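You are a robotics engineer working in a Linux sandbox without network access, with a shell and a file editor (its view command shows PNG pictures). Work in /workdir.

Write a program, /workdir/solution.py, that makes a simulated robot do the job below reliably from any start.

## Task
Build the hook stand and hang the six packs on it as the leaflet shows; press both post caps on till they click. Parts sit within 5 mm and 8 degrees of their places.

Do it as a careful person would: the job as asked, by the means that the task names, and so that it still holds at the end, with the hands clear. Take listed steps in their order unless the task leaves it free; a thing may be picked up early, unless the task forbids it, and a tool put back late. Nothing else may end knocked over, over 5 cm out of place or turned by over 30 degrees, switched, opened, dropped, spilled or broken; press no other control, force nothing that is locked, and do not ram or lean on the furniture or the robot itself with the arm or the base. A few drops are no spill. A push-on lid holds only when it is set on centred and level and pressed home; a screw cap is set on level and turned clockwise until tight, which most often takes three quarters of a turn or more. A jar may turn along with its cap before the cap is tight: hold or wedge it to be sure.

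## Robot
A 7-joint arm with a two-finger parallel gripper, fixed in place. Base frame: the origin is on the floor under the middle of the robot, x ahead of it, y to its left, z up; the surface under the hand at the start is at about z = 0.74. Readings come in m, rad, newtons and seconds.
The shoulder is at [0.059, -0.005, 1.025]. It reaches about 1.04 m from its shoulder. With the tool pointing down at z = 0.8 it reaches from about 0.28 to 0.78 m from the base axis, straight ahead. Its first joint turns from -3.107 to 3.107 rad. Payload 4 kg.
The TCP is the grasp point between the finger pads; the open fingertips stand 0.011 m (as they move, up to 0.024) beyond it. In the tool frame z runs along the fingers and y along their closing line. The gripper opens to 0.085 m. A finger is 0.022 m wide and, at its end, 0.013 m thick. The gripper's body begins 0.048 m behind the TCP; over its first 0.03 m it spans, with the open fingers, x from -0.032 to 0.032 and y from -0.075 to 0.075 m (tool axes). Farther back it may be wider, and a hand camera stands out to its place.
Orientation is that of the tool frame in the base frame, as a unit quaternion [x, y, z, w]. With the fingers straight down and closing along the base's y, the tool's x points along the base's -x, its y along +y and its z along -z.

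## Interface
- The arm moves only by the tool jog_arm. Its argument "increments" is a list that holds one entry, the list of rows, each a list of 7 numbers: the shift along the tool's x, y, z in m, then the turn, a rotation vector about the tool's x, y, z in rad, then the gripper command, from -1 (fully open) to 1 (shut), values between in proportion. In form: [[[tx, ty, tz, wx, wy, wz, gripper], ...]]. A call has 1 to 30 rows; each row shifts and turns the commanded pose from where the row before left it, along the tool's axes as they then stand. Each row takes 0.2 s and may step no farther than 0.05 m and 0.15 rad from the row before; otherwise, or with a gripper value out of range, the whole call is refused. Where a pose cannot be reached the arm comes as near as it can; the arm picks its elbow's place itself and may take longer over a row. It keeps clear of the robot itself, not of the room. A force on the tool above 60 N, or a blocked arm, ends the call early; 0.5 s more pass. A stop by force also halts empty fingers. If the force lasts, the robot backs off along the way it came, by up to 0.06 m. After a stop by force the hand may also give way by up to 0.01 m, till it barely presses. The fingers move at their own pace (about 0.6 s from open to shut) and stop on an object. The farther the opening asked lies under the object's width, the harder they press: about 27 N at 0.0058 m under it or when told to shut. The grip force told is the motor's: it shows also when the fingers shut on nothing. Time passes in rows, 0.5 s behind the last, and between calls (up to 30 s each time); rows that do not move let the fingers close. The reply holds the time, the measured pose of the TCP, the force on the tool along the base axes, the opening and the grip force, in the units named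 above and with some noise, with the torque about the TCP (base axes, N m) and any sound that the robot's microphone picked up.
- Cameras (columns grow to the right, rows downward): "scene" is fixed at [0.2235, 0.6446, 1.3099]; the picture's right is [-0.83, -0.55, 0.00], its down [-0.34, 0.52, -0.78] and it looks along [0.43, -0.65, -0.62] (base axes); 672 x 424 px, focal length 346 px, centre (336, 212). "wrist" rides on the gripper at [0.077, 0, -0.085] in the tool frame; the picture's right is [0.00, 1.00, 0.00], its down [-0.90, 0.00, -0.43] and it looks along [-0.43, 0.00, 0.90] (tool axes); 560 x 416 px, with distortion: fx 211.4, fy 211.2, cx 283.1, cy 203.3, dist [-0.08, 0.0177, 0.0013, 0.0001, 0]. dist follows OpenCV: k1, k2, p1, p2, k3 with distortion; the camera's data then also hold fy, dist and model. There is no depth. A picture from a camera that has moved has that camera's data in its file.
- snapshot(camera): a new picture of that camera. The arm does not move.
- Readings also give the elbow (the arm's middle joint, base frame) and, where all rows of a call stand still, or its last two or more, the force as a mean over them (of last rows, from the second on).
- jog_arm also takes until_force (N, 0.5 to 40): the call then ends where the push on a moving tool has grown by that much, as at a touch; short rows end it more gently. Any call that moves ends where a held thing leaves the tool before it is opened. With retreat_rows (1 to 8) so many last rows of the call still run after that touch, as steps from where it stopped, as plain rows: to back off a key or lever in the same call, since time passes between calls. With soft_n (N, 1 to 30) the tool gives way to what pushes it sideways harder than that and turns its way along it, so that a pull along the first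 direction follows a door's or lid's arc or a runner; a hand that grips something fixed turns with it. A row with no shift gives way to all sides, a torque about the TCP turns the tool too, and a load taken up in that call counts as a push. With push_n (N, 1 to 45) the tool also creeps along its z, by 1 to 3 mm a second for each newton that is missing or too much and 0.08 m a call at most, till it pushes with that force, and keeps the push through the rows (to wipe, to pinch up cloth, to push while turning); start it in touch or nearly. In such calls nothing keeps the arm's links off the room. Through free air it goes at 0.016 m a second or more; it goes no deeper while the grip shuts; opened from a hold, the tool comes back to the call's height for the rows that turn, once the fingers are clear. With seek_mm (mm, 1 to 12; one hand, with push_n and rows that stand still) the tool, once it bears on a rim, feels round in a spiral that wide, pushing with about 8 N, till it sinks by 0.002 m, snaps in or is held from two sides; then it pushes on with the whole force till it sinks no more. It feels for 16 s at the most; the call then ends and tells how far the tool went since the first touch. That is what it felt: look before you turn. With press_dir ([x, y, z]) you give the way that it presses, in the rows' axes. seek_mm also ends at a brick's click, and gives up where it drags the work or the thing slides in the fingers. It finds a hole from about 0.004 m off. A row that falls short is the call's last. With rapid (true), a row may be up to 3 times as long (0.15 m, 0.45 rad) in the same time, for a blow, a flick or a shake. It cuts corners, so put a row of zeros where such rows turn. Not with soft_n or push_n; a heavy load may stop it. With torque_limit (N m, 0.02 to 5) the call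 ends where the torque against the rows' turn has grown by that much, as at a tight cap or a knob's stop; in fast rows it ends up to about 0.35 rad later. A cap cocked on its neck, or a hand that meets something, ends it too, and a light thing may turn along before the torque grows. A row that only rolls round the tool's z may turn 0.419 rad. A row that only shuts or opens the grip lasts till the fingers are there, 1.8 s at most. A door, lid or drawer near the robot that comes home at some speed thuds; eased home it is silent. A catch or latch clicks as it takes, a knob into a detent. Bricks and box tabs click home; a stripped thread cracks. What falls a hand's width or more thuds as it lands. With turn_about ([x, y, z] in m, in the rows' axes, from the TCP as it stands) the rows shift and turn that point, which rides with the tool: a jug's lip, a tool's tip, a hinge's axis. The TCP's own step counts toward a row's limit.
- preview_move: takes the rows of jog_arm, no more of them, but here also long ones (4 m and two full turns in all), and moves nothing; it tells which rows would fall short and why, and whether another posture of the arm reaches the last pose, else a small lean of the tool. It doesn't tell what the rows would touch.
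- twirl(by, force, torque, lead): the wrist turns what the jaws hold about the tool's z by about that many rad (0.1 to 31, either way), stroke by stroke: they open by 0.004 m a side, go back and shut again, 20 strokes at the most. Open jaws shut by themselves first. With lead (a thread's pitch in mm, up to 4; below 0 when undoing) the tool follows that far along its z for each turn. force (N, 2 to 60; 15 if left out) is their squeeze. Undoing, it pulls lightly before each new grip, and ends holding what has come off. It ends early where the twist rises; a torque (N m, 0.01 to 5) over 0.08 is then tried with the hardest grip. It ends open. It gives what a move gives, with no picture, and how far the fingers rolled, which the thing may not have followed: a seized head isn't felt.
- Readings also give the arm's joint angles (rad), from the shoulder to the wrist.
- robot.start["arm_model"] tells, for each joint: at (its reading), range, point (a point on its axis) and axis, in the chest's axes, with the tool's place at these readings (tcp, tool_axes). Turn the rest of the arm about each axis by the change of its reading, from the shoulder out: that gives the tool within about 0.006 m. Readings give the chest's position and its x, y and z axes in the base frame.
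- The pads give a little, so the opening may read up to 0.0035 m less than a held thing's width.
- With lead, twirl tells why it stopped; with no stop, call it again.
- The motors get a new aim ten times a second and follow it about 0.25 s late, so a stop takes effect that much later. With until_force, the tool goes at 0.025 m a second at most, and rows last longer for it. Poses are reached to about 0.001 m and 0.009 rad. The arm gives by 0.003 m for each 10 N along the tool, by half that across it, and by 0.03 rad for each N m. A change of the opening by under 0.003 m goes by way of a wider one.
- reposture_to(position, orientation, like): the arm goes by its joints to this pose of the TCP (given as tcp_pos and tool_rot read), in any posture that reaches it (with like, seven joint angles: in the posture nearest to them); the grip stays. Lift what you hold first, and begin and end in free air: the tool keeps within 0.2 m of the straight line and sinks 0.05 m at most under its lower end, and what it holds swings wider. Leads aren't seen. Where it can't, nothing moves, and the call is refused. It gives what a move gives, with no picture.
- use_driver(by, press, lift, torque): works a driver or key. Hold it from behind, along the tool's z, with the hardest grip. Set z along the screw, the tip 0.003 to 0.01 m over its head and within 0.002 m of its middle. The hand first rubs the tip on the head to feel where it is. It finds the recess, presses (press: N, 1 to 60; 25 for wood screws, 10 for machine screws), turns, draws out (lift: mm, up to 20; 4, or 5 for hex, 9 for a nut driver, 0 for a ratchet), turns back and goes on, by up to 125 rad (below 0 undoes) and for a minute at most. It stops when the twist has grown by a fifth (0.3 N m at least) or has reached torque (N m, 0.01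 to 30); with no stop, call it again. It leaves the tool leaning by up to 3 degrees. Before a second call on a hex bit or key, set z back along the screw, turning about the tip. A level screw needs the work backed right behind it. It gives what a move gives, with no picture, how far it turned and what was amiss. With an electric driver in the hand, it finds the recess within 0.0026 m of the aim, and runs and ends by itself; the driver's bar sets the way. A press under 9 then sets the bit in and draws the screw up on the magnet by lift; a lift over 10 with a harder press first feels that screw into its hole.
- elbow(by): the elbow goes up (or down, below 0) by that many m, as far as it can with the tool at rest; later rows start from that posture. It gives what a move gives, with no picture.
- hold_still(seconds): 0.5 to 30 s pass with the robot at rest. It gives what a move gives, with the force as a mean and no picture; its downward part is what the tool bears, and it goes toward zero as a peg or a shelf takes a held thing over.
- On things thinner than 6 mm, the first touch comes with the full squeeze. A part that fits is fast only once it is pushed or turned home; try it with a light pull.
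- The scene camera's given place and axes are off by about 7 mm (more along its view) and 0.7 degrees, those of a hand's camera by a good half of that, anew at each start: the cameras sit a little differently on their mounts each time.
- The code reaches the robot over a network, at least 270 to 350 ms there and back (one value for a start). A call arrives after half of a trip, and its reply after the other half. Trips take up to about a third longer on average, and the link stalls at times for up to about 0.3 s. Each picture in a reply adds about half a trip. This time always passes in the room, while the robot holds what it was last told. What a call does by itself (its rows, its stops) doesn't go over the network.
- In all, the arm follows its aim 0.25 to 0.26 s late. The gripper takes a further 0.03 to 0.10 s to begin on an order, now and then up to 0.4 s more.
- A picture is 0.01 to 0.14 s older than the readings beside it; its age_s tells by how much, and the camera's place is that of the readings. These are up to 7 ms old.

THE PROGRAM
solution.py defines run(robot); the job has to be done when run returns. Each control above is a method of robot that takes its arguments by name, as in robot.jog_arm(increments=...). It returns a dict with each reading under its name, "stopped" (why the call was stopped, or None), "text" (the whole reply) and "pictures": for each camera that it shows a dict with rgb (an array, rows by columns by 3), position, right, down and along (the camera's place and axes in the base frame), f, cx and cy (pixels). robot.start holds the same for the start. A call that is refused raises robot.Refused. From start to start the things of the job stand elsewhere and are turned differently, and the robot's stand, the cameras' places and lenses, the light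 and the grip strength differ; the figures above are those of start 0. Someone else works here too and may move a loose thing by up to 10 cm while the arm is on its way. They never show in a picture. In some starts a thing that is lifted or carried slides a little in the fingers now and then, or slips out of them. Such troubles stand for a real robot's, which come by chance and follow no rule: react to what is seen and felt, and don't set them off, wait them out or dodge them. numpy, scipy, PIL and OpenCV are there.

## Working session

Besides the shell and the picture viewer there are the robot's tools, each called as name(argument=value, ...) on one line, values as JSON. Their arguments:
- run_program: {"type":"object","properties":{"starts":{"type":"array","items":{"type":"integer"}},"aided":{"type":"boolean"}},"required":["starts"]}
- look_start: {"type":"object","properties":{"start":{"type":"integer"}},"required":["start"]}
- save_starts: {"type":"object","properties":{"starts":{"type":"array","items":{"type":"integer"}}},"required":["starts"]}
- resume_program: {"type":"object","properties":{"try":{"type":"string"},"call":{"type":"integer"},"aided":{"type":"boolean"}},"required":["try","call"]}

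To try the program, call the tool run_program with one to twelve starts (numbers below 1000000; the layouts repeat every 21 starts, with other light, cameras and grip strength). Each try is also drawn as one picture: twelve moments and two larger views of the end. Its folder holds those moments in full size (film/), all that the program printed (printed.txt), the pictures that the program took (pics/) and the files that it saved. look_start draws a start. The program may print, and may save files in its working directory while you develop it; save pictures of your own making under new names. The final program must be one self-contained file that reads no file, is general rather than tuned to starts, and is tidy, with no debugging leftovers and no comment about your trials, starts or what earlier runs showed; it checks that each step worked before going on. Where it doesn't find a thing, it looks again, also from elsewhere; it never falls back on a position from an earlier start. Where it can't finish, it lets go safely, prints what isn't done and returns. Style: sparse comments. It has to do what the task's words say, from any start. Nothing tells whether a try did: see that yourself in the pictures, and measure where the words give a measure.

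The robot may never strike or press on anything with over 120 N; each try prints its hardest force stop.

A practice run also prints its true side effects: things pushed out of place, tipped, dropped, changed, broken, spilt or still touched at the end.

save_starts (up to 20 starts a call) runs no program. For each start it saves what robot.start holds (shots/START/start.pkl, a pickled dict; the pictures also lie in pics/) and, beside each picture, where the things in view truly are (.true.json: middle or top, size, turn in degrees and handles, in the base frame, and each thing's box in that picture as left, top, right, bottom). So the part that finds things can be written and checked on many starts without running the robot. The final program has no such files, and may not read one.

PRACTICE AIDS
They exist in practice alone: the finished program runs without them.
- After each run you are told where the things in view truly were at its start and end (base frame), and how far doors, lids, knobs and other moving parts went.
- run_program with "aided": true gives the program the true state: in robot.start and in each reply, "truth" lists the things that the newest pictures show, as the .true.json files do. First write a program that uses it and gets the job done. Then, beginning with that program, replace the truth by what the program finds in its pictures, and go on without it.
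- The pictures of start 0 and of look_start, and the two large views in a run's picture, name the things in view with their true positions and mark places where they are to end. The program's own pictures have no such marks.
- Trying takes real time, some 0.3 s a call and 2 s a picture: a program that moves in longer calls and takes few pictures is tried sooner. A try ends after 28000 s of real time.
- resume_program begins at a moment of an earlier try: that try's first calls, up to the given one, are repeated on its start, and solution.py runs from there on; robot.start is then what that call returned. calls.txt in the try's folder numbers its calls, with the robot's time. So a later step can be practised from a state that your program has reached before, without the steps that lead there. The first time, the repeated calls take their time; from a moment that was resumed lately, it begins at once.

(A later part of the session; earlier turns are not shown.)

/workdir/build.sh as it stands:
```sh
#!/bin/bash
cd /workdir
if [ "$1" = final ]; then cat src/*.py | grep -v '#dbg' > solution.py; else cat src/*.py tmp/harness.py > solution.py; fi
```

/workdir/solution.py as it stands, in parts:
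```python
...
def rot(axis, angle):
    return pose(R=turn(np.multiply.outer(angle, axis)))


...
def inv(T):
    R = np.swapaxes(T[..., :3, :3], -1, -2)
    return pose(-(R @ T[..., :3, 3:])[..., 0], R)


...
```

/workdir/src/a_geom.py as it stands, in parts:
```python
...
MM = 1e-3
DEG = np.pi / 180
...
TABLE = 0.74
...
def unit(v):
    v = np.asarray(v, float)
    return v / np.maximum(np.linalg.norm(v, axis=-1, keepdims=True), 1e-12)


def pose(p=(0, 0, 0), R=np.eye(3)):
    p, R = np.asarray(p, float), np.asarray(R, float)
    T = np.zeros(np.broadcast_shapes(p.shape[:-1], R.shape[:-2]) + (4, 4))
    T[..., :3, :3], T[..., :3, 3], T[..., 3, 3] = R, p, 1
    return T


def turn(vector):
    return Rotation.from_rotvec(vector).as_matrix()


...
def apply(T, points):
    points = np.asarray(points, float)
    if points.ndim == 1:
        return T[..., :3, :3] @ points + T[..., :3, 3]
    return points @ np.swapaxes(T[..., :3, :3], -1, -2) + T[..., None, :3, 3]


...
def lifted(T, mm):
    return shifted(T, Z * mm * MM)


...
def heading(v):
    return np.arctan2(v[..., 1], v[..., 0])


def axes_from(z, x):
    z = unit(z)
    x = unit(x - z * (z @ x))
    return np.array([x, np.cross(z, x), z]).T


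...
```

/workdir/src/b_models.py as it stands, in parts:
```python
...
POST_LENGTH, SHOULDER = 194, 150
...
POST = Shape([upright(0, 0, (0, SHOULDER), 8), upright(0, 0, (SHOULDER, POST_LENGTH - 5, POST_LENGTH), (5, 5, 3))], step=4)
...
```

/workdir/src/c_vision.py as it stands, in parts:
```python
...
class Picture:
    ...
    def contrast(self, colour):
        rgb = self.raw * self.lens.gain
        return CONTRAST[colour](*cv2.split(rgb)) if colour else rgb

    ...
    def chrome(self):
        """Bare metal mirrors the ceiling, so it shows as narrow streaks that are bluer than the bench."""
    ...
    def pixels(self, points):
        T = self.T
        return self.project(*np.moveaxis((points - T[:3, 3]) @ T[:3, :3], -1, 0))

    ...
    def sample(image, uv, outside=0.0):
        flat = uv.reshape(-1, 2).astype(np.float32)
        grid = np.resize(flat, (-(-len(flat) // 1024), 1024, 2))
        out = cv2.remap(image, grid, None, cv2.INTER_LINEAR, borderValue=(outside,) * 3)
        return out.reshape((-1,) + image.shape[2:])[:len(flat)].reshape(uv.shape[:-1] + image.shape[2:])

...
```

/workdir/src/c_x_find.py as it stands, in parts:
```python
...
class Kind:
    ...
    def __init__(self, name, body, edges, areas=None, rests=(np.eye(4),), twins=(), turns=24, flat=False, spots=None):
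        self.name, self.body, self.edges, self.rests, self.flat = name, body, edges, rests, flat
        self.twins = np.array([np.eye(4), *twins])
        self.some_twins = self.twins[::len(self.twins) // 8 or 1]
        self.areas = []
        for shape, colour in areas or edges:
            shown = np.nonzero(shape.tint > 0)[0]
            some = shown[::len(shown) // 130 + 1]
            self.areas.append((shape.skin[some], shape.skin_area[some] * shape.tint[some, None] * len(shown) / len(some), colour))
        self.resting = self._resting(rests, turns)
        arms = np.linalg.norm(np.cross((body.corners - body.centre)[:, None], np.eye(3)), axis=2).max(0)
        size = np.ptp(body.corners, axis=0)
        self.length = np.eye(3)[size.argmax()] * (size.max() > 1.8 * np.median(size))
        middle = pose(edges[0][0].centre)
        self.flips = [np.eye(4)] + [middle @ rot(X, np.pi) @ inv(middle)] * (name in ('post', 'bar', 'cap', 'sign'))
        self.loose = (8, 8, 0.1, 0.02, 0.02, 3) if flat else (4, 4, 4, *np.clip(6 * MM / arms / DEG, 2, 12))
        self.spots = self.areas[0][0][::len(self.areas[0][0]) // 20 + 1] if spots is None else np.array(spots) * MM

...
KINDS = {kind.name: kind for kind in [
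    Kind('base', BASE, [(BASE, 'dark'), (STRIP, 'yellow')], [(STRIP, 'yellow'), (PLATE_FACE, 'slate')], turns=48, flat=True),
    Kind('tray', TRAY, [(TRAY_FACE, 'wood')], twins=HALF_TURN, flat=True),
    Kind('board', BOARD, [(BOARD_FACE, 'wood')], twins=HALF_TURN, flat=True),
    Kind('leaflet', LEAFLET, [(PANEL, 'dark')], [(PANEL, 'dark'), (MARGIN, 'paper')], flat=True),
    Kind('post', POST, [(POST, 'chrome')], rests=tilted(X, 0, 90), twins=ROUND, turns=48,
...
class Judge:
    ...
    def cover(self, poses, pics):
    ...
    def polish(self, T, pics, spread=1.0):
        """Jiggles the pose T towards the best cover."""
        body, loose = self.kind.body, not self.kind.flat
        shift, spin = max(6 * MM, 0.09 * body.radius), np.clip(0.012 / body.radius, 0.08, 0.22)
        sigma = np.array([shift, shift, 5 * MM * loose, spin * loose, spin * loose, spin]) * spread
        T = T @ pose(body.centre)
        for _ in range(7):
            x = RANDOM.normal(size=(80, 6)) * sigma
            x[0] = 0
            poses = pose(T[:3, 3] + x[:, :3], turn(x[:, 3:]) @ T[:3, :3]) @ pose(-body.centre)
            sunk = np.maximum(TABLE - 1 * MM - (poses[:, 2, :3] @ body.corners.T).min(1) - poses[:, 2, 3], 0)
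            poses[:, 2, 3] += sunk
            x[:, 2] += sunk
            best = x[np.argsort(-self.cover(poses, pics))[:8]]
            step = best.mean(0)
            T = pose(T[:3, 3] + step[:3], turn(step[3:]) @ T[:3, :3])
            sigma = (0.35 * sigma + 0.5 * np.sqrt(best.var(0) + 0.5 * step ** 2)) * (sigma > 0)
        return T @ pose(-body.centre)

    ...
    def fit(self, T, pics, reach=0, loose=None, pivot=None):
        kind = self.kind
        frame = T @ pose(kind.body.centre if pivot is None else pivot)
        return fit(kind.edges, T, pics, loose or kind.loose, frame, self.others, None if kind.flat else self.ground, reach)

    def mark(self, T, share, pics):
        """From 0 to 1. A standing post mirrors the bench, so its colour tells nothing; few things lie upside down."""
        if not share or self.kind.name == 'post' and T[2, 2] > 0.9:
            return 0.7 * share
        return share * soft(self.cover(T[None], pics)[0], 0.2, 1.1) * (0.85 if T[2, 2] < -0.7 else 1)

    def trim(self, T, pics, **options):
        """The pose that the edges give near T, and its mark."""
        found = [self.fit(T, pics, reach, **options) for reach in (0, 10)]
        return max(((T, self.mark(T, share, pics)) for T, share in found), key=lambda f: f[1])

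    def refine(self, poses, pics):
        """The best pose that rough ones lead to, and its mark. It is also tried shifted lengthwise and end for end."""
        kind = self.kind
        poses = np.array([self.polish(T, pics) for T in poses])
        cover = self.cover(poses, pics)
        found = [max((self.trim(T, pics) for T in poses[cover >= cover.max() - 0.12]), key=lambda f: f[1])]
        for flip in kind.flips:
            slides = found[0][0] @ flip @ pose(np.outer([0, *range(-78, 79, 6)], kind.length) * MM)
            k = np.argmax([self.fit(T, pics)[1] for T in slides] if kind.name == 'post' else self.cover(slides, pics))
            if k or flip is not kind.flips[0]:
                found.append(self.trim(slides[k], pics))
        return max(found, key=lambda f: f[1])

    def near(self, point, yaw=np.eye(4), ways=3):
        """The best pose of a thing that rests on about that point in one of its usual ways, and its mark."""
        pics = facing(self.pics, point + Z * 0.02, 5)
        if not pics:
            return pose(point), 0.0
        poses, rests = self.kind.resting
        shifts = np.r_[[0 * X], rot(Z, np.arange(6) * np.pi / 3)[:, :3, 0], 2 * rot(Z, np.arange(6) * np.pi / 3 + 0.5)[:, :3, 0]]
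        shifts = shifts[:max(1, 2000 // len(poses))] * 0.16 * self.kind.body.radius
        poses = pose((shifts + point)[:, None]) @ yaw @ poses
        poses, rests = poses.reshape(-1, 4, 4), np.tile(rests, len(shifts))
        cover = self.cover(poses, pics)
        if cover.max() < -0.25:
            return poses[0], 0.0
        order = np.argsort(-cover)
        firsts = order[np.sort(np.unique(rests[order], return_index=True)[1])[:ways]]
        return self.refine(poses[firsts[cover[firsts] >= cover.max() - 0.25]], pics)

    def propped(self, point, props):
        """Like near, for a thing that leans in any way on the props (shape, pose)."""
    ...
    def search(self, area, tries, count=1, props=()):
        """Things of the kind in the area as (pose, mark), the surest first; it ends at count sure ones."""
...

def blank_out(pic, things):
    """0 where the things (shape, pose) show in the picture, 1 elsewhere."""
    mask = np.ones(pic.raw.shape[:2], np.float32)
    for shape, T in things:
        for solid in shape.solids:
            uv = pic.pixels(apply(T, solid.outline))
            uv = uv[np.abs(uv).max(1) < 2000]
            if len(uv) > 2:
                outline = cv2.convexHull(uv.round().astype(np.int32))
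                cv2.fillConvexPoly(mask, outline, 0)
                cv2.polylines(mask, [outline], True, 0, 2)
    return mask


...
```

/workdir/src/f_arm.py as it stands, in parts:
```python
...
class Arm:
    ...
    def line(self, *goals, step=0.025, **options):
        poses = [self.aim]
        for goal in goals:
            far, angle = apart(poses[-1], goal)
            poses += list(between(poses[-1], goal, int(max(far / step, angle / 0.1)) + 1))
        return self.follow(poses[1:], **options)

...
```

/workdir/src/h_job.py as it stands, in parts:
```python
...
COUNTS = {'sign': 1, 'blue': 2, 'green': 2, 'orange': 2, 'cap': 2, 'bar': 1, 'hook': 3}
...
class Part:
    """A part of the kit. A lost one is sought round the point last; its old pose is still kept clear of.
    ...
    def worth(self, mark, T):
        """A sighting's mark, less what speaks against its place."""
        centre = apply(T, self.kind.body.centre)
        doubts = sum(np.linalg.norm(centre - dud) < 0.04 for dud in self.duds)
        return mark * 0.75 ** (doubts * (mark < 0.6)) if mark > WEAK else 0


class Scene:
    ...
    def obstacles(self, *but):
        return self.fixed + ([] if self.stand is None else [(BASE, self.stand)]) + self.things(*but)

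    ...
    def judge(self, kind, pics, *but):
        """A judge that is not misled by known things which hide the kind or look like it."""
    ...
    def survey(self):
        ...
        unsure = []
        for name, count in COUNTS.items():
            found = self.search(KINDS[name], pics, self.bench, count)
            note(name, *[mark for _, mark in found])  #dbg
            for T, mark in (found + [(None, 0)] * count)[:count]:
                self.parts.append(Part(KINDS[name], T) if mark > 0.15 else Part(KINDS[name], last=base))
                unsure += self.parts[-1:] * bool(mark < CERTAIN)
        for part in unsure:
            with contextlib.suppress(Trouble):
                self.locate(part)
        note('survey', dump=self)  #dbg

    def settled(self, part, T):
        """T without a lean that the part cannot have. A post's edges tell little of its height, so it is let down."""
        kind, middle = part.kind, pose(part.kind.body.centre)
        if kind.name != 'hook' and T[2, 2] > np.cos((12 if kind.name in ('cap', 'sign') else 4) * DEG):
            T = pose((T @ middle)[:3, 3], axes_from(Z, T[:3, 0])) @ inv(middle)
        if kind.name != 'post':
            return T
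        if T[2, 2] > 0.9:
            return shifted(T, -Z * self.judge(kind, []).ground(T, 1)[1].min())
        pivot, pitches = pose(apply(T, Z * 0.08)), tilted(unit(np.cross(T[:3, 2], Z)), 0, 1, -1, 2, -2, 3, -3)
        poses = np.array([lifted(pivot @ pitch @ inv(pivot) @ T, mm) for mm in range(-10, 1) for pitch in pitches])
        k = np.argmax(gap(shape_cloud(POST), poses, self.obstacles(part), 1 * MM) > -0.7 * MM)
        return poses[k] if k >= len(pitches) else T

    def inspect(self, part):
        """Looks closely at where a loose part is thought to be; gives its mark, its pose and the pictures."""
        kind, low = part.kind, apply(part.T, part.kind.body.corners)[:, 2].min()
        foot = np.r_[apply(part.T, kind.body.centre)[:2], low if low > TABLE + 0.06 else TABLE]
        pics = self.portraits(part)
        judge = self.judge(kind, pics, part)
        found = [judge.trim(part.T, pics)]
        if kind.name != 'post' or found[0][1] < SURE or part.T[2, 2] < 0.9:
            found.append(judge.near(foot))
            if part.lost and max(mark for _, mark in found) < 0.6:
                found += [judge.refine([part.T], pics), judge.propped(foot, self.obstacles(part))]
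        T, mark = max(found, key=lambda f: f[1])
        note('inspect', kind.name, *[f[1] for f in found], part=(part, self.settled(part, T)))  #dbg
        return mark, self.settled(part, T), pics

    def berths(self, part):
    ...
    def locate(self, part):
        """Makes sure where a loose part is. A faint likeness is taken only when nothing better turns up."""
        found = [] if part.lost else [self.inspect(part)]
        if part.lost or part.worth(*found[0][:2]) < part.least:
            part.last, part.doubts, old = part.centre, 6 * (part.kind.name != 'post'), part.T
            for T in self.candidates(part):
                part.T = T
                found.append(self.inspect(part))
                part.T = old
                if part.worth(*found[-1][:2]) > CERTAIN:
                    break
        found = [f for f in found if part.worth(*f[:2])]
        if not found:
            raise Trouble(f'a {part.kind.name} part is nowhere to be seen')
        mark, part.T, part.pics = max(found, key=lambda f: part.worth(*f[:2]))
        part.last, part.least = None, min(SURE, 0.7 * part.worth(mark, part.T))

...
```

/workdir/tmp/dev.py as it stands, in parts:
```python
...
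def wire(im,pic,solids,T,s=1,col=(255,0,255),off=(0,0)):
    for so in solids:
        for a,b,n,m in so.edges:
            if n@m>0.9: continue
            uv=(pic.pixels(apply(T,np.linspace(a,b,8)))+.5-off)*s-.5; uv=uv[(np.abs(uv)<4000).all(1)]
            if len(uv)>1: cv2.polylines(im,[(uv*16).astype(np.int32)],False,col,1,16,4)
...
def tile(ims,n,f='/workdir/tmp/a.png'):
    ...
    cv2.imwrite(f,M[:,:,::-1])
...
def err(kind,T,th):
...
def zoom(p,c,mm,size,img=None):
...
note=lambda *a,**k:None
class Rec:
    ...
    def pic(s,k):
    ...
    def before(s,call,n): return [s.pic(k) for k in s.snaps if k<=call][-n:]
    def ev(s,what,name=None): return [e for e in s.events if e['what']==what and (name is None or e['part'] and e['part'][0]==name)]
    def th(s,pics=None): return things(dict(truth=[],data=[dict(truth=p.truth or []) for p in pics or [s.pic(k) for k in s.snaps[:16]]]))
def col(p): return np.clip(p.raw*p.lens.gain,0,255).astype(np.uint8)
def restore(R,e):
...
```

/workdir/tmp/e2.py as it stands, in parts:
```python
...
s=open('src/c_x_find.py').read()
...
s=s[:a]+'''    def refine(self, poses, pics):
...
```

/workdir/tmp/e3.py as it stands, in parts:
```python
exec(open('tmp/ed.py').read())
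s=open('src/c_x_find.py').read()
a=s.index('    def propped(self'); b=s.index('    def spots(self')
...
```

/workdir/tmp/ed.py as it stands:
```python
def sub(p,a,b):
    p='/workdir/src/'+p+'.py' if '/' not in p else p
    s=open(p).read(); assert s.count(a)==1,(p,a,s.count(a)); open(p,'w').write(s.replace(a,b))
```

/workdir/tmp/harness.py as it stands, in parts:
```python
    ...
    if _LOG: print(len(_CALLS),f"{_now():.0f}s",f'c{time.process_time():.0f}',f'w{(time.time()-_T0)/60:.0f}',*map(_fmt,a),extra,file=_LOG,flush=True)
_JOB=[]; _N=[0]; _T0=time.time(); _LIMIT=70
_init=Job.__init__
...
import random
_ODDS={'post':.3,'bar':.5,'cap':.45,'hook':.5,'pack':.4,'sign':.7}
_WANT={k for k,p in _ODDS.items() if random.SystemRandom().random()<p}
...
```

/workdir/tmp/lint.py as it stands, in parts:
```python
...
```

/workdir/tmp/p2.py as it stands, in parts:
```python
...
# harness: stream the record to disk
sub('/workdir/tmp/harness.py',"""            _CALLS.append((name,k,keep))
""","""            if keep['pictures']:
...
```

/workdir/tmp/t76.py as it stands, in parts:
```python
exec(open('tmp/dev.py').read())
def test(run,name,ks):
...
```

```bash
cd /workdir && export OMP_NUM_THREADS=1 OPENBLAS_NUM_THREADS=1 && cat > tmp/t77.py <<'E'
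exec(open('tmp/dev.py').read())
tot=0; bad=0; marks={}
for run in sys.argv[1:]:
    R=Rec(run); e=R.ev('survey')[0]; j=restore(R,e); j.parts=j.parts[:2]
    k0=[x for x in R.events if x['what']=='sign'][0]['call']; pics=[R.pic(k) for k in R.snaps if k<=k0]; th=R.th(pics); out=[]; t0=time.time()
    for name,count in COUNTS.items():
        found=j.search(KINDS[name],pics,j.bench,count)
        for T,m in (found+[(None,0)]*count)[:count]:
            tot+=1
            if T is None: out.append(name+' none'); continue
            j.parts.append(Part(KINDS[name],T)); s=err(KINDS[name],T,th); marks.setdefault(name,[]).append(m)
            if 'FALSE' in s or m<.42 or max(abs(int(v)) for v in s.split()[0].split(','))>3 or abs(eval(s.split()[1][1:].replace('/','-')))>5: out.append(f'{name} {m:.2f} {s}')
    bad+=len(out); print(run,f'{time.time()-t0:.0f}s',out)
print(tot,bad,{k:round(float(np.mean(v)),2) for k,v in marks.items()})
E
python3 tmp/t77.py $(ls runs | grep ^016) > tmp/o1.txt &
cp -r src /tmp/src_pre; python3 - <<'E'
import time; time.sleep(3)
exec(open('tmp/ed.py').read())
sub('c_x_find','''        shift, spin = max(6 * MM, 0.09 * body.radius), np.clip(0.012 / body.radius, 0.08, 0.22)
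        sigma = np.array([shift, shift, 5 * MM * loose, spin * loose, spin * loose, spin]) * spread
''','''        shift, spins = max(6 * MM, 0.09 * body.radius), np.clip(0.012 / self.kind.arms, 0.08, 0.3)
        sigma = np.r_[shift, shift, 5 * MM * loose, spins * [loose, loose, 1]] * spread
''')
sub('c_x_find','turn(x[:, 3:]) @ T[:3, :3]) @ pose(-body.centre)','T[:3, :3] @ turn(x[:, 3:])) @ pose(-body.centre)')
sub('c_x_find','turn(step[3:]) @ T[:3, :3])','T[:3, :3] @ turn(step[3:]))')
sub('c_x_find','        arms = np.linalg','        self.arms = np.linalg')
sub('c_x_find','6 * MM / arms /','6 * MM / self.arms /')
E
python3 tmp/t77.py $(ls runs | grep ^016) > tmp/o2.txt; wait; cat tmp/o1.txt tmp/o2.txt | cut -c1-200; python3 tmp/t76.py | head -12 | cut -c1-100
```

```text
016_start105 12s ['cap 0.54 1,1,2 t11/0']
016_start106 11s ['hook 0.55 2,0,6 t76/90']
016_start109 12s ['blue 0.41 1,2,1 t2/0', 'cap 0.58 3,1,2 t14/0', 'cap 0.54 1,1,2 t11/0']
016_start110 11s []
016_start114 12s ['cap 0.80 -1,0,1 t89/0', 'hook 0.41 -2,1,-0 t4/4']
016_start115 9s []
016_start118 9s ['cap 0.76 1,0,2 t14/0']
016_start119 7s []
016_start122 11s []
016_start123 13s ['hook 0.36 -2,-1,1 t103/104']
130 9 {'sign': 0.75, 'blue': 0.71, 'green': 0.67, 'orange': 0.76, 'cap': 0.77, 'bar': 0.83, 'hook': 0.58}
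016_start105 12s ['cap 0.65 0,-0,0 t8/0', 'cap 0.55 1,1,2 t12/0']
016_start106 11s ['hook 0.56 2,0,6 t75/90']
016_start109 11s ['blue 0.41 1,0,0 t2/0', 'cap 0.64 3,1,3 t16/0', 'cap 0.57 1,1,2 t11/0']
016_start110 10s []
016_start114 12s ['hook 0.41 -2,1,-0 t4/4']
016_start115 9s []
016_start118 8s ['cap 0.74 1,1,3 t17/0', 'hook 0.57 3,-0,3 t78/90']
016_start119 8s []
016_start122 9s []
016_start123 13s ['hook 0.35 -2,-1,1 t103/104']
130 10 {'sign': 0.74, 'blue': 0.71, 'green': 0.67, 'orange': 0.76, 'cap': 0.77, 'bar': 0.83, 'hook': 0.58}
start106 sign 1102 d75 near 0.08 FALSE[630   0 75 prop 0.41 -5,-3,7 t45/48 | d188 near 0.07 FALSE[70
start106 sign 1108 d14 near 0.08 -31,-9,-5 t20/48 prop 0.50 -0,-2,0 t49/48 | d235 near 0.00 FALSE[ 8
start106 sign 1114 d24 near 0.18 22,6,-16 t20/48 prop 0.68 1,-1,0 t49/48 | d123 near 0.08 FALSE[615 
start106 sign 1120 d150 near 0.34 FALSE[650  91 76 prop 0.25 FALSE[639  77 778] | d154 near 0.38 FAL
start106 sign 1393 d75 near 0.06 FALSE[629  -1 75 prop 0.45 2,-1,0 t49/48 | d188 near 0.07 FALSE[705
start106 sign 1399 d14 near 0.06 -18,-2,-14 t18/4 prop 0.53 -1,-3,0 t49/48 | d231 near 0.00 FALSE[81
start106 sign 1411 d150 near 0.33 FALSE[647  88 76 prop 0.28 FALSE[638  75 779] | d154 near 0.34 FAL
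start106 sign 1419 d247 near 0.43 FALSE[ 636 -310  prop 0.15 FALSE[ 635 -296  837 | d57 near 0.15 -2
start106 sign 1440 d9 near 0.25 2,2,-27 t93/24 prop 0.16 -9,24,25 t126/24 | d141 near 0.07 FALSE[496
start106 sign 1450 d8 near 0.70 1,-1,-1 t24/24 prop 0.50 -4,-2,-0 t24/24 | d258 near 0.00 FALSE[ 717
start106 bar 157 d1 near 0.30 -4,-4,-5 t95/32 prop 0.33 1,-1,-0 t31/32 | d257 near 0.09 FALSE[692  2
start106 bar 164 d13 near 0.68 0,-1,-0 t31/32 prop 0.69 1,-1,-0 t32/32 | d215 near 0.10 FALSE[256   
```

```bash
cd /workdir && export OMP_NUM_THREADS=1 OPENBLAS_NUM_THREADS=1 && cat > tmp/t78.py <<'E'
exec(open('tmp/dev.py').read())
ims=[]; kind=KINDS['post']
for run in ('016_start118','016_start109','016_start119','016_start123'):
  R=Rec(run)
  for e in R.ev('inspect','post'):
    T0=e['part'][1]
    if T0[2,2]>0.9: continue
    pics=R.before(e['call'],2); ts=[t for p in pics for t in p.truth if t['name']=='stand post' and t['tilt']>30 and np.linalg.norm(t['centre']-apply(T0,POST.centre))<.15]
    if not ts: continue
    j=restore(R,e); part=j.parts[e['part'][2]]; J=j.judge(kind,pics,part); foot=np.r_[apply(T0,POST.centre)[:2],TABLE]
    T,m=J.near(foot); S=j.settled(part,T); P=J.propped(foot,j.obstacles(part))
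    print(run[4:],e['call'],'old',err(kind,T0,ts),'| near',f'{m:.2f}',err(kind,T,ts),'| settled',err(kind,S,ts),'| prop',f'{P[1]:.2f}',err(kind,P[0],ts))
    if len(ims)<12:
        for p in pics:
            im,s,off=zoom(p,np.array(ts[0]['centre']),260,330); wire(im,p,POST.solids,S,s,(255,0,255),off); ims.append(im)
tile(ims,4)
E
python3 tmp/t78.py
```

```text
start118 83 old 2,-1,2 t91/90 | near 0.57 3,4,7 t91/90 | settled 3,4,2 t93/90 | prop 0.56 2,-0,4 t93/90
start118 213 old FALSE[395 616 753] | near 0.43 5,-1,-0 t90/90 | settled 5,-1,-0 t90/90 | prop 0.22 FALSE[396 615 756]
start118 233 old 2,-3,4 t89/90 | near 0.57 2,3,4 t89/90 | settled 2,3,1 t91/90 | prop 0.58 3,2,6 t91/90
start118 254 old 2,1,7 t91/90 | near 0.58 2,1,7 t91/90 | settled 2,1,1 t91/90 | prop 0.55 2,1,7 t92/90
start118 276 old 2,-4,3 t90/90 | near 0.56 2,3,3 t89/90 | settled 2,3,-0 t90/90 | prop 0.59 2,-1,3 t91/90
start118 297 old -0,-1,7 t95/90 | near 0.47 0,1,1 t89/90 | settled 0,1,1 t89/90 | prop 0.47 3,-8,17 t103/90
```

View /workdir/tmp/a.png

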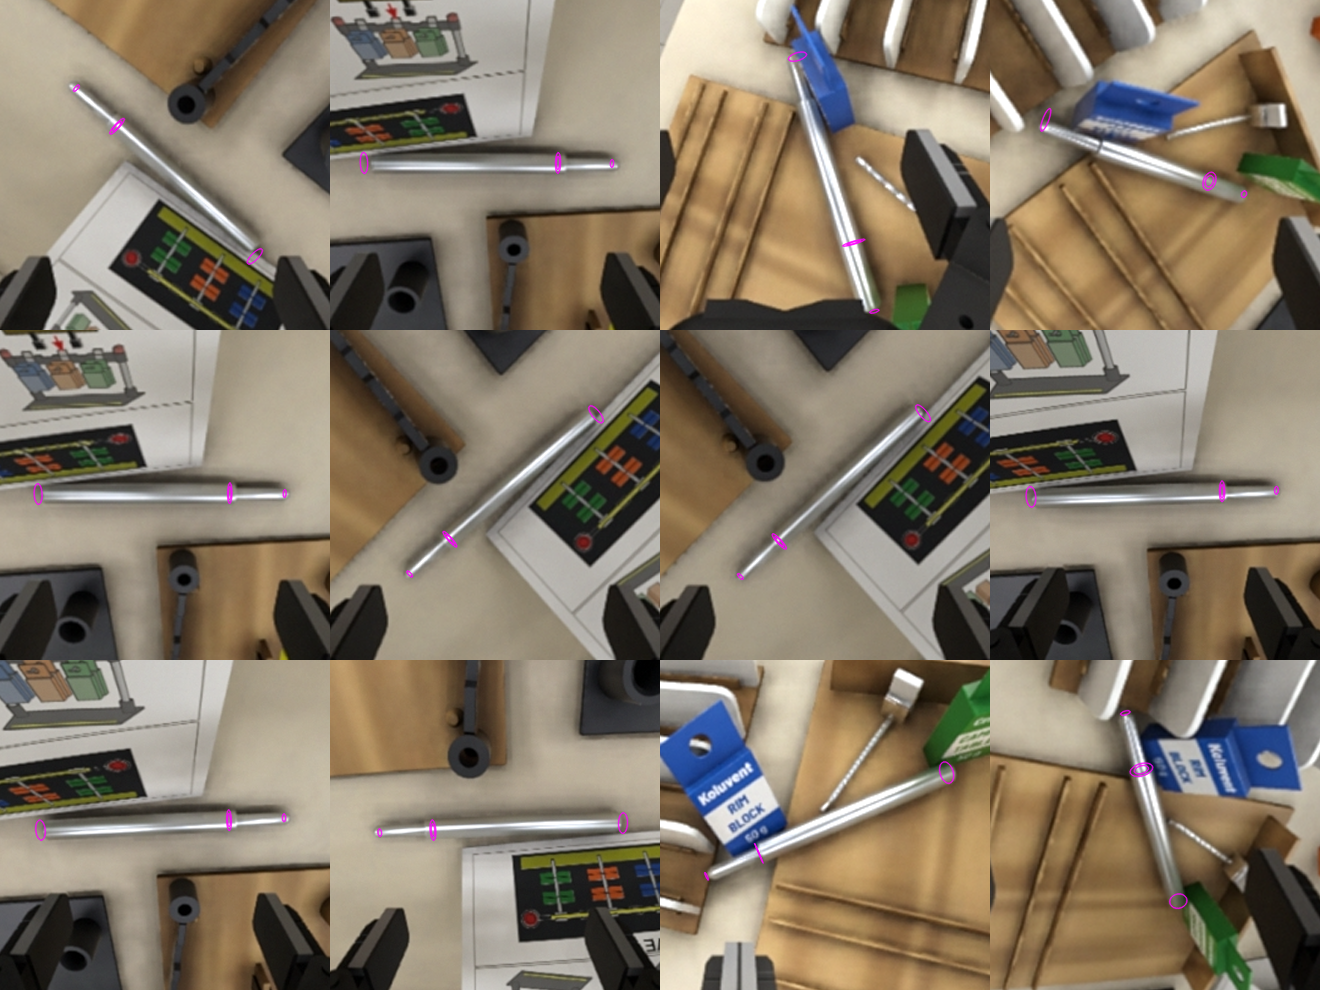

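```bash
cd /workdir && export OMP_NUM_THREADS=1 OPENBLAS_NUM_THREADS=1 && cat > tmp/t79.py <<'E'
exec(open('tmp/dev.py').read())
ims=[]; kind=KINDS['post']; data=[]
for run in ('016_start118',):
  R=Rec(run)
  for e in R.ev('inspect','post'):
    T0=e['part'][1]
    if T0[2,2]>0.9: continue
    pics=R.before(e['call'],2); ts=[t for p in pics for t in p.truth if t['name']=='stand post' and t['tilt']>30 and np.linalg.norm(t['centre']-apply(T0,POST.centre))<.15]
    if not ts: continue
    j=restore(R,e); part=j.parts[e['part'][2]]; J=j.judge(kind,pics,part); foot=np.r_[apply(T0,POST.centre)[:2],TABLE]
    T,m=J.near(foot); S=j.settled(part,T)
    for p in pics:
        axis=apply(S,np.outer(np.arange(-25,220,.5),Z)*MM); side=unit(np.cross(axis-p.T[:3,3],S[:3,2]))
        uv=p.pixels(axis[None]+side[None]*np.arange(-16,16.1,.5)[:,None,None]*MM)
        a=p.sample(col(p),uv); c=p.sample(p.chrome(),uv); ims+= [a,np.uint8(c*255)[...,None].repeat(3,2)]
        w=c[8:-8].sum(0)/2; print(e['call'],[round(float(w[50+2*z0:50+2*z1].mean()),1) for z0,z1 in ((5,40),(50,95),(100,145),(154,189))],ts[0]['yaw'],round(heading(S[:3,2])/DEG))
tile(ims,2)
E
python3 tmp/t79.py
```

```text
83 [19.4, 17.4, 13.4, 11.1] 177.0 -93
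83 [13.3, 13.3, 14.3, 11.5] 177.0 -93
213 [14.2, 13.5, 16.0, 14.2] 37.0 -55
213 [11.5, 17.4, 16.0, 15.4] 37.0 -55
233 [13.6, 13.6, 14.4, 10.9] 177.0 -92
233 [15.8, 14.2, 12.4, 10.3] 177.0 -92
254 [16.8, 16.0, 12.4, 10.5] 179.0 -92
254 [13.7, 12.4, 13.9, 10.2] 179.0 -92
276 [12.5, 12.8, 13.4, 10.7] -179.0 -90
276 [13.6, 13.2, 13.0, 10.3] -179.0 -90
297 [13.7, 16.6, 14.1, 9.3] 36.0 127
297 [9.1, 14.2, 14.7, 9.3] 36.0 127
```

View /workdir/tmp/a.png

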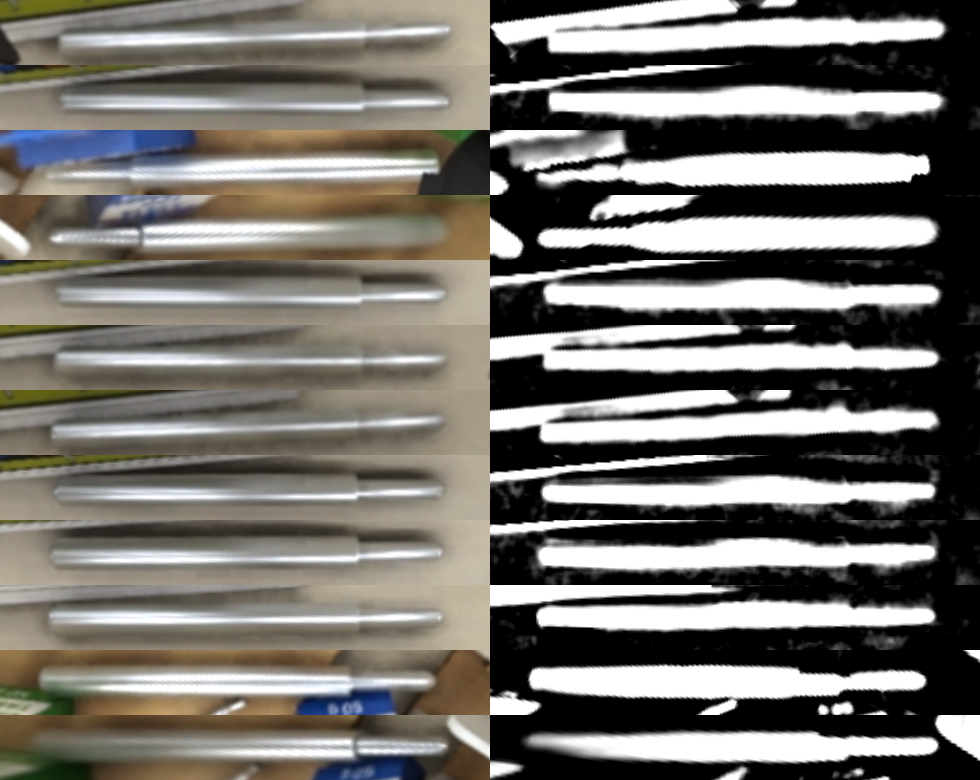

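```bash
cd /workdir && export OMP_NUM_THREADS=1 OPENBLAS_NUM_THREADS=1 && cat > tmp/e4.py <<'E'
exec(open('tmp/ed.py').read())
sub('c_x_find','''def blank_out(pic, things):''','''def shoulder(T, pics):
    """How plainly a post at T shows a step where its shoulder would be."""
    axis, steps = apply(T, np.outer(SHOULDER + np.arange(-12, 13), Z) * MM), []
    for pic in pics:
        side = unit(np.cross(axis - pic.T[:3, 3], T[:3, 2]))
        uv = pic.pixels(axis + side * np.arange(-6, 7)[:, None, None] * MM)
        strip = pic.sample(pic.contrast(None), uv)
        steps.append(np.abs(strip[:, 2:] - strip[:, :-2]).mean((0, 2)).max() * pic.sample(pic.clear, uv).min())
    return np.sqrt(steps).sum()


def blank_out(pic, things):''')
sub('h_job','''        T, mark = max(found, key=lambda f: f[1])
        note('inspect',''','''        T, mark = max(found, key=lambda f: f[1])
        if kind.name == 'post' and T[2, 2] < 0.9:
            T = max(T @ kind.flips, key=lambda A: shoulder(A, pics))
        note('inspect',''')
E
python3 tmp/e4.py; cat > tmp/t79.py <<'E'
exec(open('tmp/dev.py').read())
kind=KINDS['post']
R=Rec('016_start118')
for e in R.ev('inspect','post')+R.ev('pick','post'):
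    T0=e['part'][1]
    if T0[2,2]>0.9: continue
    pics=R.before(e['call'],2); ts=[t for p in pics for t in p.truth if t['name']=='stand post' and t['tilt']>30 and np.linalg.norm(t['centre']-apply(T0,POST.centre))<.15]
    if not ts: continue
    j=restore(R,e); part=j.parts[e['part'][2]]; J=j.judge(kind,pics,part); foot=np.r_[apply(T0,POST.centre)[:2],TABLE]
    T,m=J.near(foot); print(e['call'],round(m,2),err(kind,T,ts),(ts[0]['yaw']+90-round(heading(T[:3,2])/DEG)+90)%360-90,[round(float(shoulder(A,pics)),1) for A in T@kind.flips])
E
python3 tmp/t79.py
```

```text
83 0.57 3,4,7 t91/90 0.0 [8.4, 3.6]
213 0.46 4,0,-0 t89/90 182.0 [2.0, 10.7]
233 0.56 2,3,3 t89/90 -1.0 [8.8, 3.3]
254 0.49 3,1,6 t91/90 1.0 [8.8, 3.8]
276 0.56 1,1,2 t91/90 1.0 [9.9, 3.6]
297 0.5 0,-0,5 t87/90 -1.0 [14.8, 5.0]
218 0.4 FALSE[396 615 759] 184.0 [6.6, 12.3]
238 0.55 FALSE[657  17 753] 0.0 [3.5, 9.4]
259 0.6 1,-3,1 t91/90 0.0 [13.9, 3.1]
281 0.41 4,0,10 t95/90 1.0 [8.2, 3.7]
310 0.47 1,0,-1 t90/90 0.0 [14.4, 5.1]
```

```bash
cd /workdir && export OMP_NUM_THREADS=1 OPENBLAS_NUM_THREADS=1 && cat > tmp/t79.py <<'E'
exec(open('tmp/dev.py').read())
kind=KINDS['post']
R=Rec('016_start118'); rows=[]
for e in R.ev('inspect','post')+R.ev('pick','post'):
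    T0=e['part'][1]
    if T0[2,2]>0.9: continue
    pics=R.before(e['call'],2); ts=[t for p in pics for t in p.truth if t['name']=='stand post' and t['tilt']>30 and np.linalg.norm(t['centre']-apply(T0,POST.centre))<.15]
    if not ts: continue
    j=restore(R,e); part=j.parts[e['part'][2]]; J=j.judge(kind,pics,part); t=ts[0]
    a=(t['yaw']+90)*DEG; TT=pose(t['centre']+np.array([1,0,0])*MM,axes_from([np.cos(a),np.sin(a),0],Z))@pose(-POST.centre); TT=J.fit(TT,pics)[0]
    mm=np.arange(-78,79,6); S=np.concatenate([TT@f@pose(np.outer(mm,Z)*MM) for f in kind.flips])
    sh=np.array([J.fit(T,pics)[1] for T in S]); cv=J.cover(S,pics); so=np.array([shoulder(T,pics) for T in S])
    def w(v): 
        good=v[12:15].max(); bad=np.r_[v[:10],v[17:]].max(); return f'{good:.2f}/{bad:.2f}'
    print(e['call'],'share',w(sh),'cover',w(cv),'shoulder',w(so),'mix',w(sh+0.5*cv+0.02*so))
E
python3 tmp/t79.py
```

```text
83 share 0.61/0.55 cover 0.99/1.01 shoulder 9.11/9.49 mix 1.29/1.15
213 share 0.45/0.53 cover 1.21/1.25 shoulder 12.38/9.88 mix 1.28/1.16
233 share 0.59/0.54 cover 1.02/1.03 shoulder 8.96/9.12 mix 1.28/1.14
254 share 0.59/0.54 cover 0.73/0.75 shoulder 8.77/8.91 mix 1.12/0.99
276 share 0.61/0.52 cover 0.69/0.73 shoulder 9.81/9.26 mix 1.15/0.92
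297 share 0.54/0.47 cover 0.94/0.92 shoulder 14.54/11.56 mix 1.30/1.05
218 share 0.48/0.43 cover 1.07/1.01 shoulder 17.10/13.86 mix 1.36/0.94
238 share 0.45/0.44 cover 0.93/0.82 shoulder 8.52/10.20 mix 1.08/0.95
259 share 0.75/0.66 cover 1.01/0.99 shoulder 13.62/9.61 mix 1.53/1.10
281 share 0.50/0.46 cover 0.80/0.86 shoulder 9.24/8.88 mix 1.07/0.91
310 share 0.55/0.40 cover 0.73/0.82 shoulder 14.39/12.72 mix 1.20/1.02
```

```bash
cd /workdir && export OMP_NUM_THREADS=1 OPENBLAS_NUM_THREADS=1 && cat > tmp/e5.py <<'E'
exec(open('tmp/ed.py').read())
s=open('src/c_x_find.py').read()
a=s.index('def shoulder(T'); b=s.index('def blank_out')
s=s[:a]+s[b:]
a=s.index('    def refine(self'); b=s.index('    def near(self')
s=s[:a]+'''    def refine(self, poses, pics):
        """The best pose that rough ones lead to, and its mark. It is also tried shifted lengthwise and end for end."""
        poses = np.array([self.polish(T, pics) for T in poses])
        cover = self.cover(poses, pics)
        found = [max((self.trim(T, pics) for T in poses[cover >= cover.max() - 0.12]), key=lambda f: f[1])]
        for flipped, slides in enumerate(found[0][0] @ self.kind.mistaken):
            k = self.cover(slides, pics).argmax()
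            if k or flipped:
                found.append(self.trim(slides[k], pics))
        return max(found, key=lambda f: f[1])

    def shoulder(self, T):
        """How plainly a post at T shows a step where its shoulder would be."""
        axis, steps = apply(T, np.outer(SHOULDER + np.arange(-12, 13), Z) * MM), []
        for pic in self.pics:
            side = unit(np.cross(axis - pic.T[:3, 3], T[:3, 2]))
            uv = pic.pixels(axis + side * np.arange(-6, 7)[:, None, None] * MM)
            strip = pic.sample(pic.contrast(None), uv)
            steps.append(np.abs(strip[:, 2:] - strip[:, :-2]).mean((0, 2)).max() * pic.sample(pic.clear, uv).min())
        return np.sqrt(steps).sum()

    def lengthwise(self, T):
        """Finds the ends of a post that lies along T, and which is which."""
        poses = (T @ self.kind.mistaken).reshape(-1, 4, 4)
        scores = 0.5 * self.cover(poses, self.pics) + [self.fit(A, self.pics)[1] + 0.02 * self.shoulder(A) for A in poses]
        return self.trim(poses[scores.argmax()], self.pics)

'''+s[b:]
open('src/c_x_find.py','w').write(s)
sub('c_x_find','''        middle = pose(edges[0][0].centre)
        self.flips = [np.eye(4)] + [middle @ rot(X, np.pi) @ inv(middle)] * (name in ('post', 'bar', 'cap', 'sign'))
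''','''        middle = pose(edges[0][0].centre)
        flips = middle @ rot(X, np.arange(1 + (name in ('post', 'bar', 'cap', 'sign'))) * np.pi) @ inv(middle)
        self.mistaken = flips[:, None] @ pose(np.outer([0, *range(-78, 79, 6)], self.length) * MM)
''')
sub('h_job','''            T = max(T @ kind.flips, key=lambda A: shoulder(A, pics))''','''            T, mark = judge.lengthwise(T)''')
E
python3 tmp/e5.py; sed -i 's/T,m=J.near(foot); S=/T,m=J.near(foot); T,m=J.lengthwise(T); S=/; s/for run in (.*):/for run in ("016_start118",):/' tmp/t78.py; python3 tmp/t78.py; ./build.sh; python3 tmp/lint.py solution.py | grep -v "^unknown"; cat tmp/t65.py | head -40
```

```text
start118 83 old 2,-1,2 t91/90 | near 0.57 3,4,7 t91/90 | settled 3,4,2 t93/90 | prop 0.56 2,-0,4 t93/90
start118 213 old FALSE[395 616 753] | near 0.47 2,3,-1 t90/90 | settled 2,3,-1 t90/90 | prop 0.24 -4,10,-2 t91/90
start118 233 old 2,-3,4 t89/90 | near 0.57 2,-0,4 t95/90 | settled 2,-0,3 t94/90 | prop 0.54 3,-4,5 t92/90
start118 254 old 2,1,7 t91/90 | near 0.60 2,1,7 t92/90 | settled 2,1,1 t92/90 | prop 0.48 2,-3,5 t95/90
start118 276 old 2,-4,3 t90/90 | near 0.55 1,1,2 t91/90 | settled 1,1,0 t90/90 | prop 0.58 1,-1,2 t91/90
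start118 297 old -0,-1,7 t95/90 | near 0.53 1,0,-1 t90/90 | settled 1,0,-1 t90/90 | prop 0.24 4,-7,16 t102/90
undefined []
unused ['__getattr__', '_']
unused attrs ['__getattr__']
exec(open('tmp/t64.py').read().split("if __name__")[0])
class Stop(Exception): pass
def setup(n,name):
    j=mk(n); j.parts=[Part(KINDS[a],T,None) for a,T,*_ in L[n][1]['parts'] if T is not None]
    slot=[s for s in j.slots if s.kind.name==name][-1]
    for s in j.slots[:j.slots.index(slot)]:
        p=next(p for p in j.parts if p.kind is s.kind and not p.slot); p.T=j.way_in(s)[-1]; p.slot,s.part,s.done=s,p,True
    return j,slot,next(p for p in j.parts if p.kind is slot.kind and not p.slot)
def recover(j,slot):
    log=[]
    def pick(part,path,g,stance,q): j.held=part; j.tool=part.T@stance; log.append(f'{part.kind.name[:2]}{GRIPS[part.kind.name].width[g]:.0f}'); j.vacate(part); j.g=g
    def set_down(T):
        k=j.held.kind
        if k.name=='hook' and T[2,2]<-.3:
            c=apply(T,HOOK.centre); A=grounded(k,T@rot(Y,np.pi/4)); B=grounded(k,T@rot(Y,-np.pi/4)); T=pose(np.r_[c[:2],apply(T,HOOK.corners)[:,2].min()])@min(A,B,key=lambda A:abs(A[2,2])); log.append('tip')
        j.held.T=T; j.held=None; log.append('>up' if T[2,2]>.5 else '>lie')
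    def aside(): raise Trouble('aside')
    j.pick,j.set_down,j.set_aside=pick,set_down,aside; j.locate=lambda p:None; j.check_neighbours=lambda p:None
    try:
        for k in range(6):
            if j.fetch(slot): return True,log
    except Trouble as t: log.append(str(t)[-14:])
    return False,log
RESTS={'cap':tilted(X,0,90,90,180),'post':tilted(X,90),'bar':tilted(X,90),'sign':[rot(X,np.pi/2+0.045)]}
if __name__=='__main__':
  N=int(sys.argv[1])
  for name in sys.argv[2:]:
    rng=np.random.default_rng(int(os.environ.get('S',2))); kind=KINDS[name]; res=[]; t0=time.time()
    for n in L:
        c=0
        while c<N:
            j,slot,part=setup(n,name); rests=RESTS.get(name,kind.rests if name=='hook' else tilted(X,0,90,90,90)+tilted(Y,90))
            p=np.array([rng.uniform(-170,200),rng.uniform(-720,150),0])*MM; k=rng.integers(len(rests))
            T=pose(apply(j.tray,p))@rot(Z,rng.uniform(0,7))@grounded(kind,rests[k])
            for up in (0,6,8,None):
                if up is None or gap(shape_cloud(kind.body),lifted(T,up+0.5)[None],j.obstacles(part)[1:])[0]>0: break
            if up is None: continue
            part.T=lifted(T,up); r=np.hypot(*part.centre[:2]); c+=1
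            ok,log=recover(j,slot); res.append((ok,n,round(float(r),2),int(k),p[:2].round(2).tolist(),' '.join(log)))
    import collections
```

```bash
cd /workdir && export OMP_NUM_THREADS=1 OPENBLAS_NUM_THREADS=1 && cat > tmp/e6.py <<'E'
exec(open('tmp/ed.py').read())
sub('h_job','0, 1, -1, 2, -2, 3, -3)','*sorted(range(-6, 7), key=abs))')
sub('h_job','0.7 * part.worth(mark, part.T))','0.7 * mark)')
sub('i_work','''            with contextlib.suppress(Trouble):
                arm.line(lifted(arm.T, 60 * (fallen.kind.name == 'post')), until_force=8)
''','''        if fallen and fallen.kind.name == 'post':
            with contextlib.suppress(Trouble):
                arm.line(lifted(arm.T, 60), until_force=8)
''')
sub('tmp/harness.py'.replace('tmp/','/workdir/tmp/'),'_LIMIT=70','_LIMIT=55')
sub('/workdir/tmp/harness.py',"_ODDS={'post':.3,'bar':.5,'cap':.45,'hook':.5,'pack':.4,'sign':.7}","_ODDS={'post':.6,'bar':.3,'cap':.45,'hook':.45,'pack':.4,'sign':.4}")
E
python3 tmp/e6.py; python3 tmp/t78.py; sed -i 's/j.vacate(part); j.g=g/j.vacate(part); j.g=g; return True/' tmp/t65.py; /usr/bin/time -f "%M KB %e s" python3 tmp/t65.py 1 post blue 2>&1 | tail -12 | cut -c1-200; ./build.sh
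```

```text
start118 83 old 2,-1,2 t91/90 | near 0.57 3,4,7 t91/90 | settled 3,4,2 t93/90 | prop 0.56 2,-0,4 t93/90
start118 213 old FALSE[395 616 753] | near 0.47 2,3,-1 t90/90 | settled 2,3,-1 t90/90 | prop 0.24 -4,10,-2 t91/90
start118 233 old 2,-3,4 t89/90 | near 0.57 2,-0,4 t95/90 | settled 2,-0,3 t94/90 | prop 0.54 3,-4,5 t92/90
start118 254 old 2,1,7 t91/90 | near 0.60 2,1,7 t92/90 | settled 2,1,1 t92/90 | prop 0.48 2,-3,5 t95/90
start118 276 old 2,-4,3 t90/90 | near 0.55 1,1,2 t91/90 | settled 1,1,0 t90/90 | prop 0.58 1,-1,2 t91/90
start118 297 old -0,-1,7 t95/90 | near 0.53 1,0,-1 t90/90 | settled 1,0,-1 t90/90 | prop 0.24 4,-7,16 t102/90
bash: line 106: /usr/bin/time: No such file or directory
```

```bash
cd /workdir && export OMP_NUM_THREADS=1 OPENBLAS_NUM_THREADS=1 && echo "import resource; print('MB',resource.getrusage(0).ru_maxrss//1024)" > /tmp/tail.py && cat tmp/t65.py /tmp/tail.py > tmp/t65b.py && (python3 tmp/t65b.py 1 post > tmp/o1.txt 2>&1 & python3 tmp/t65b.py 1 blue > tmp/o2.txt 2>&1; wait); cat tmp/o1.txt tmp/o2.txt | cut -c1-200 | tail -20
```

```text
post 11 / 11 60 [('po16', 11)]
MB 141
blue 11 / 11 109 [('bl20 >lie bl20 >up bl50', 3), ('bl50', 3), ('bl50 >up bl50', 2), ('bl50 >lie bl50', 1), ('bl20 >up bl50', 1), ('gr50 >up or50 >up ho13 >up bl50', 1)]
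MB 129
```

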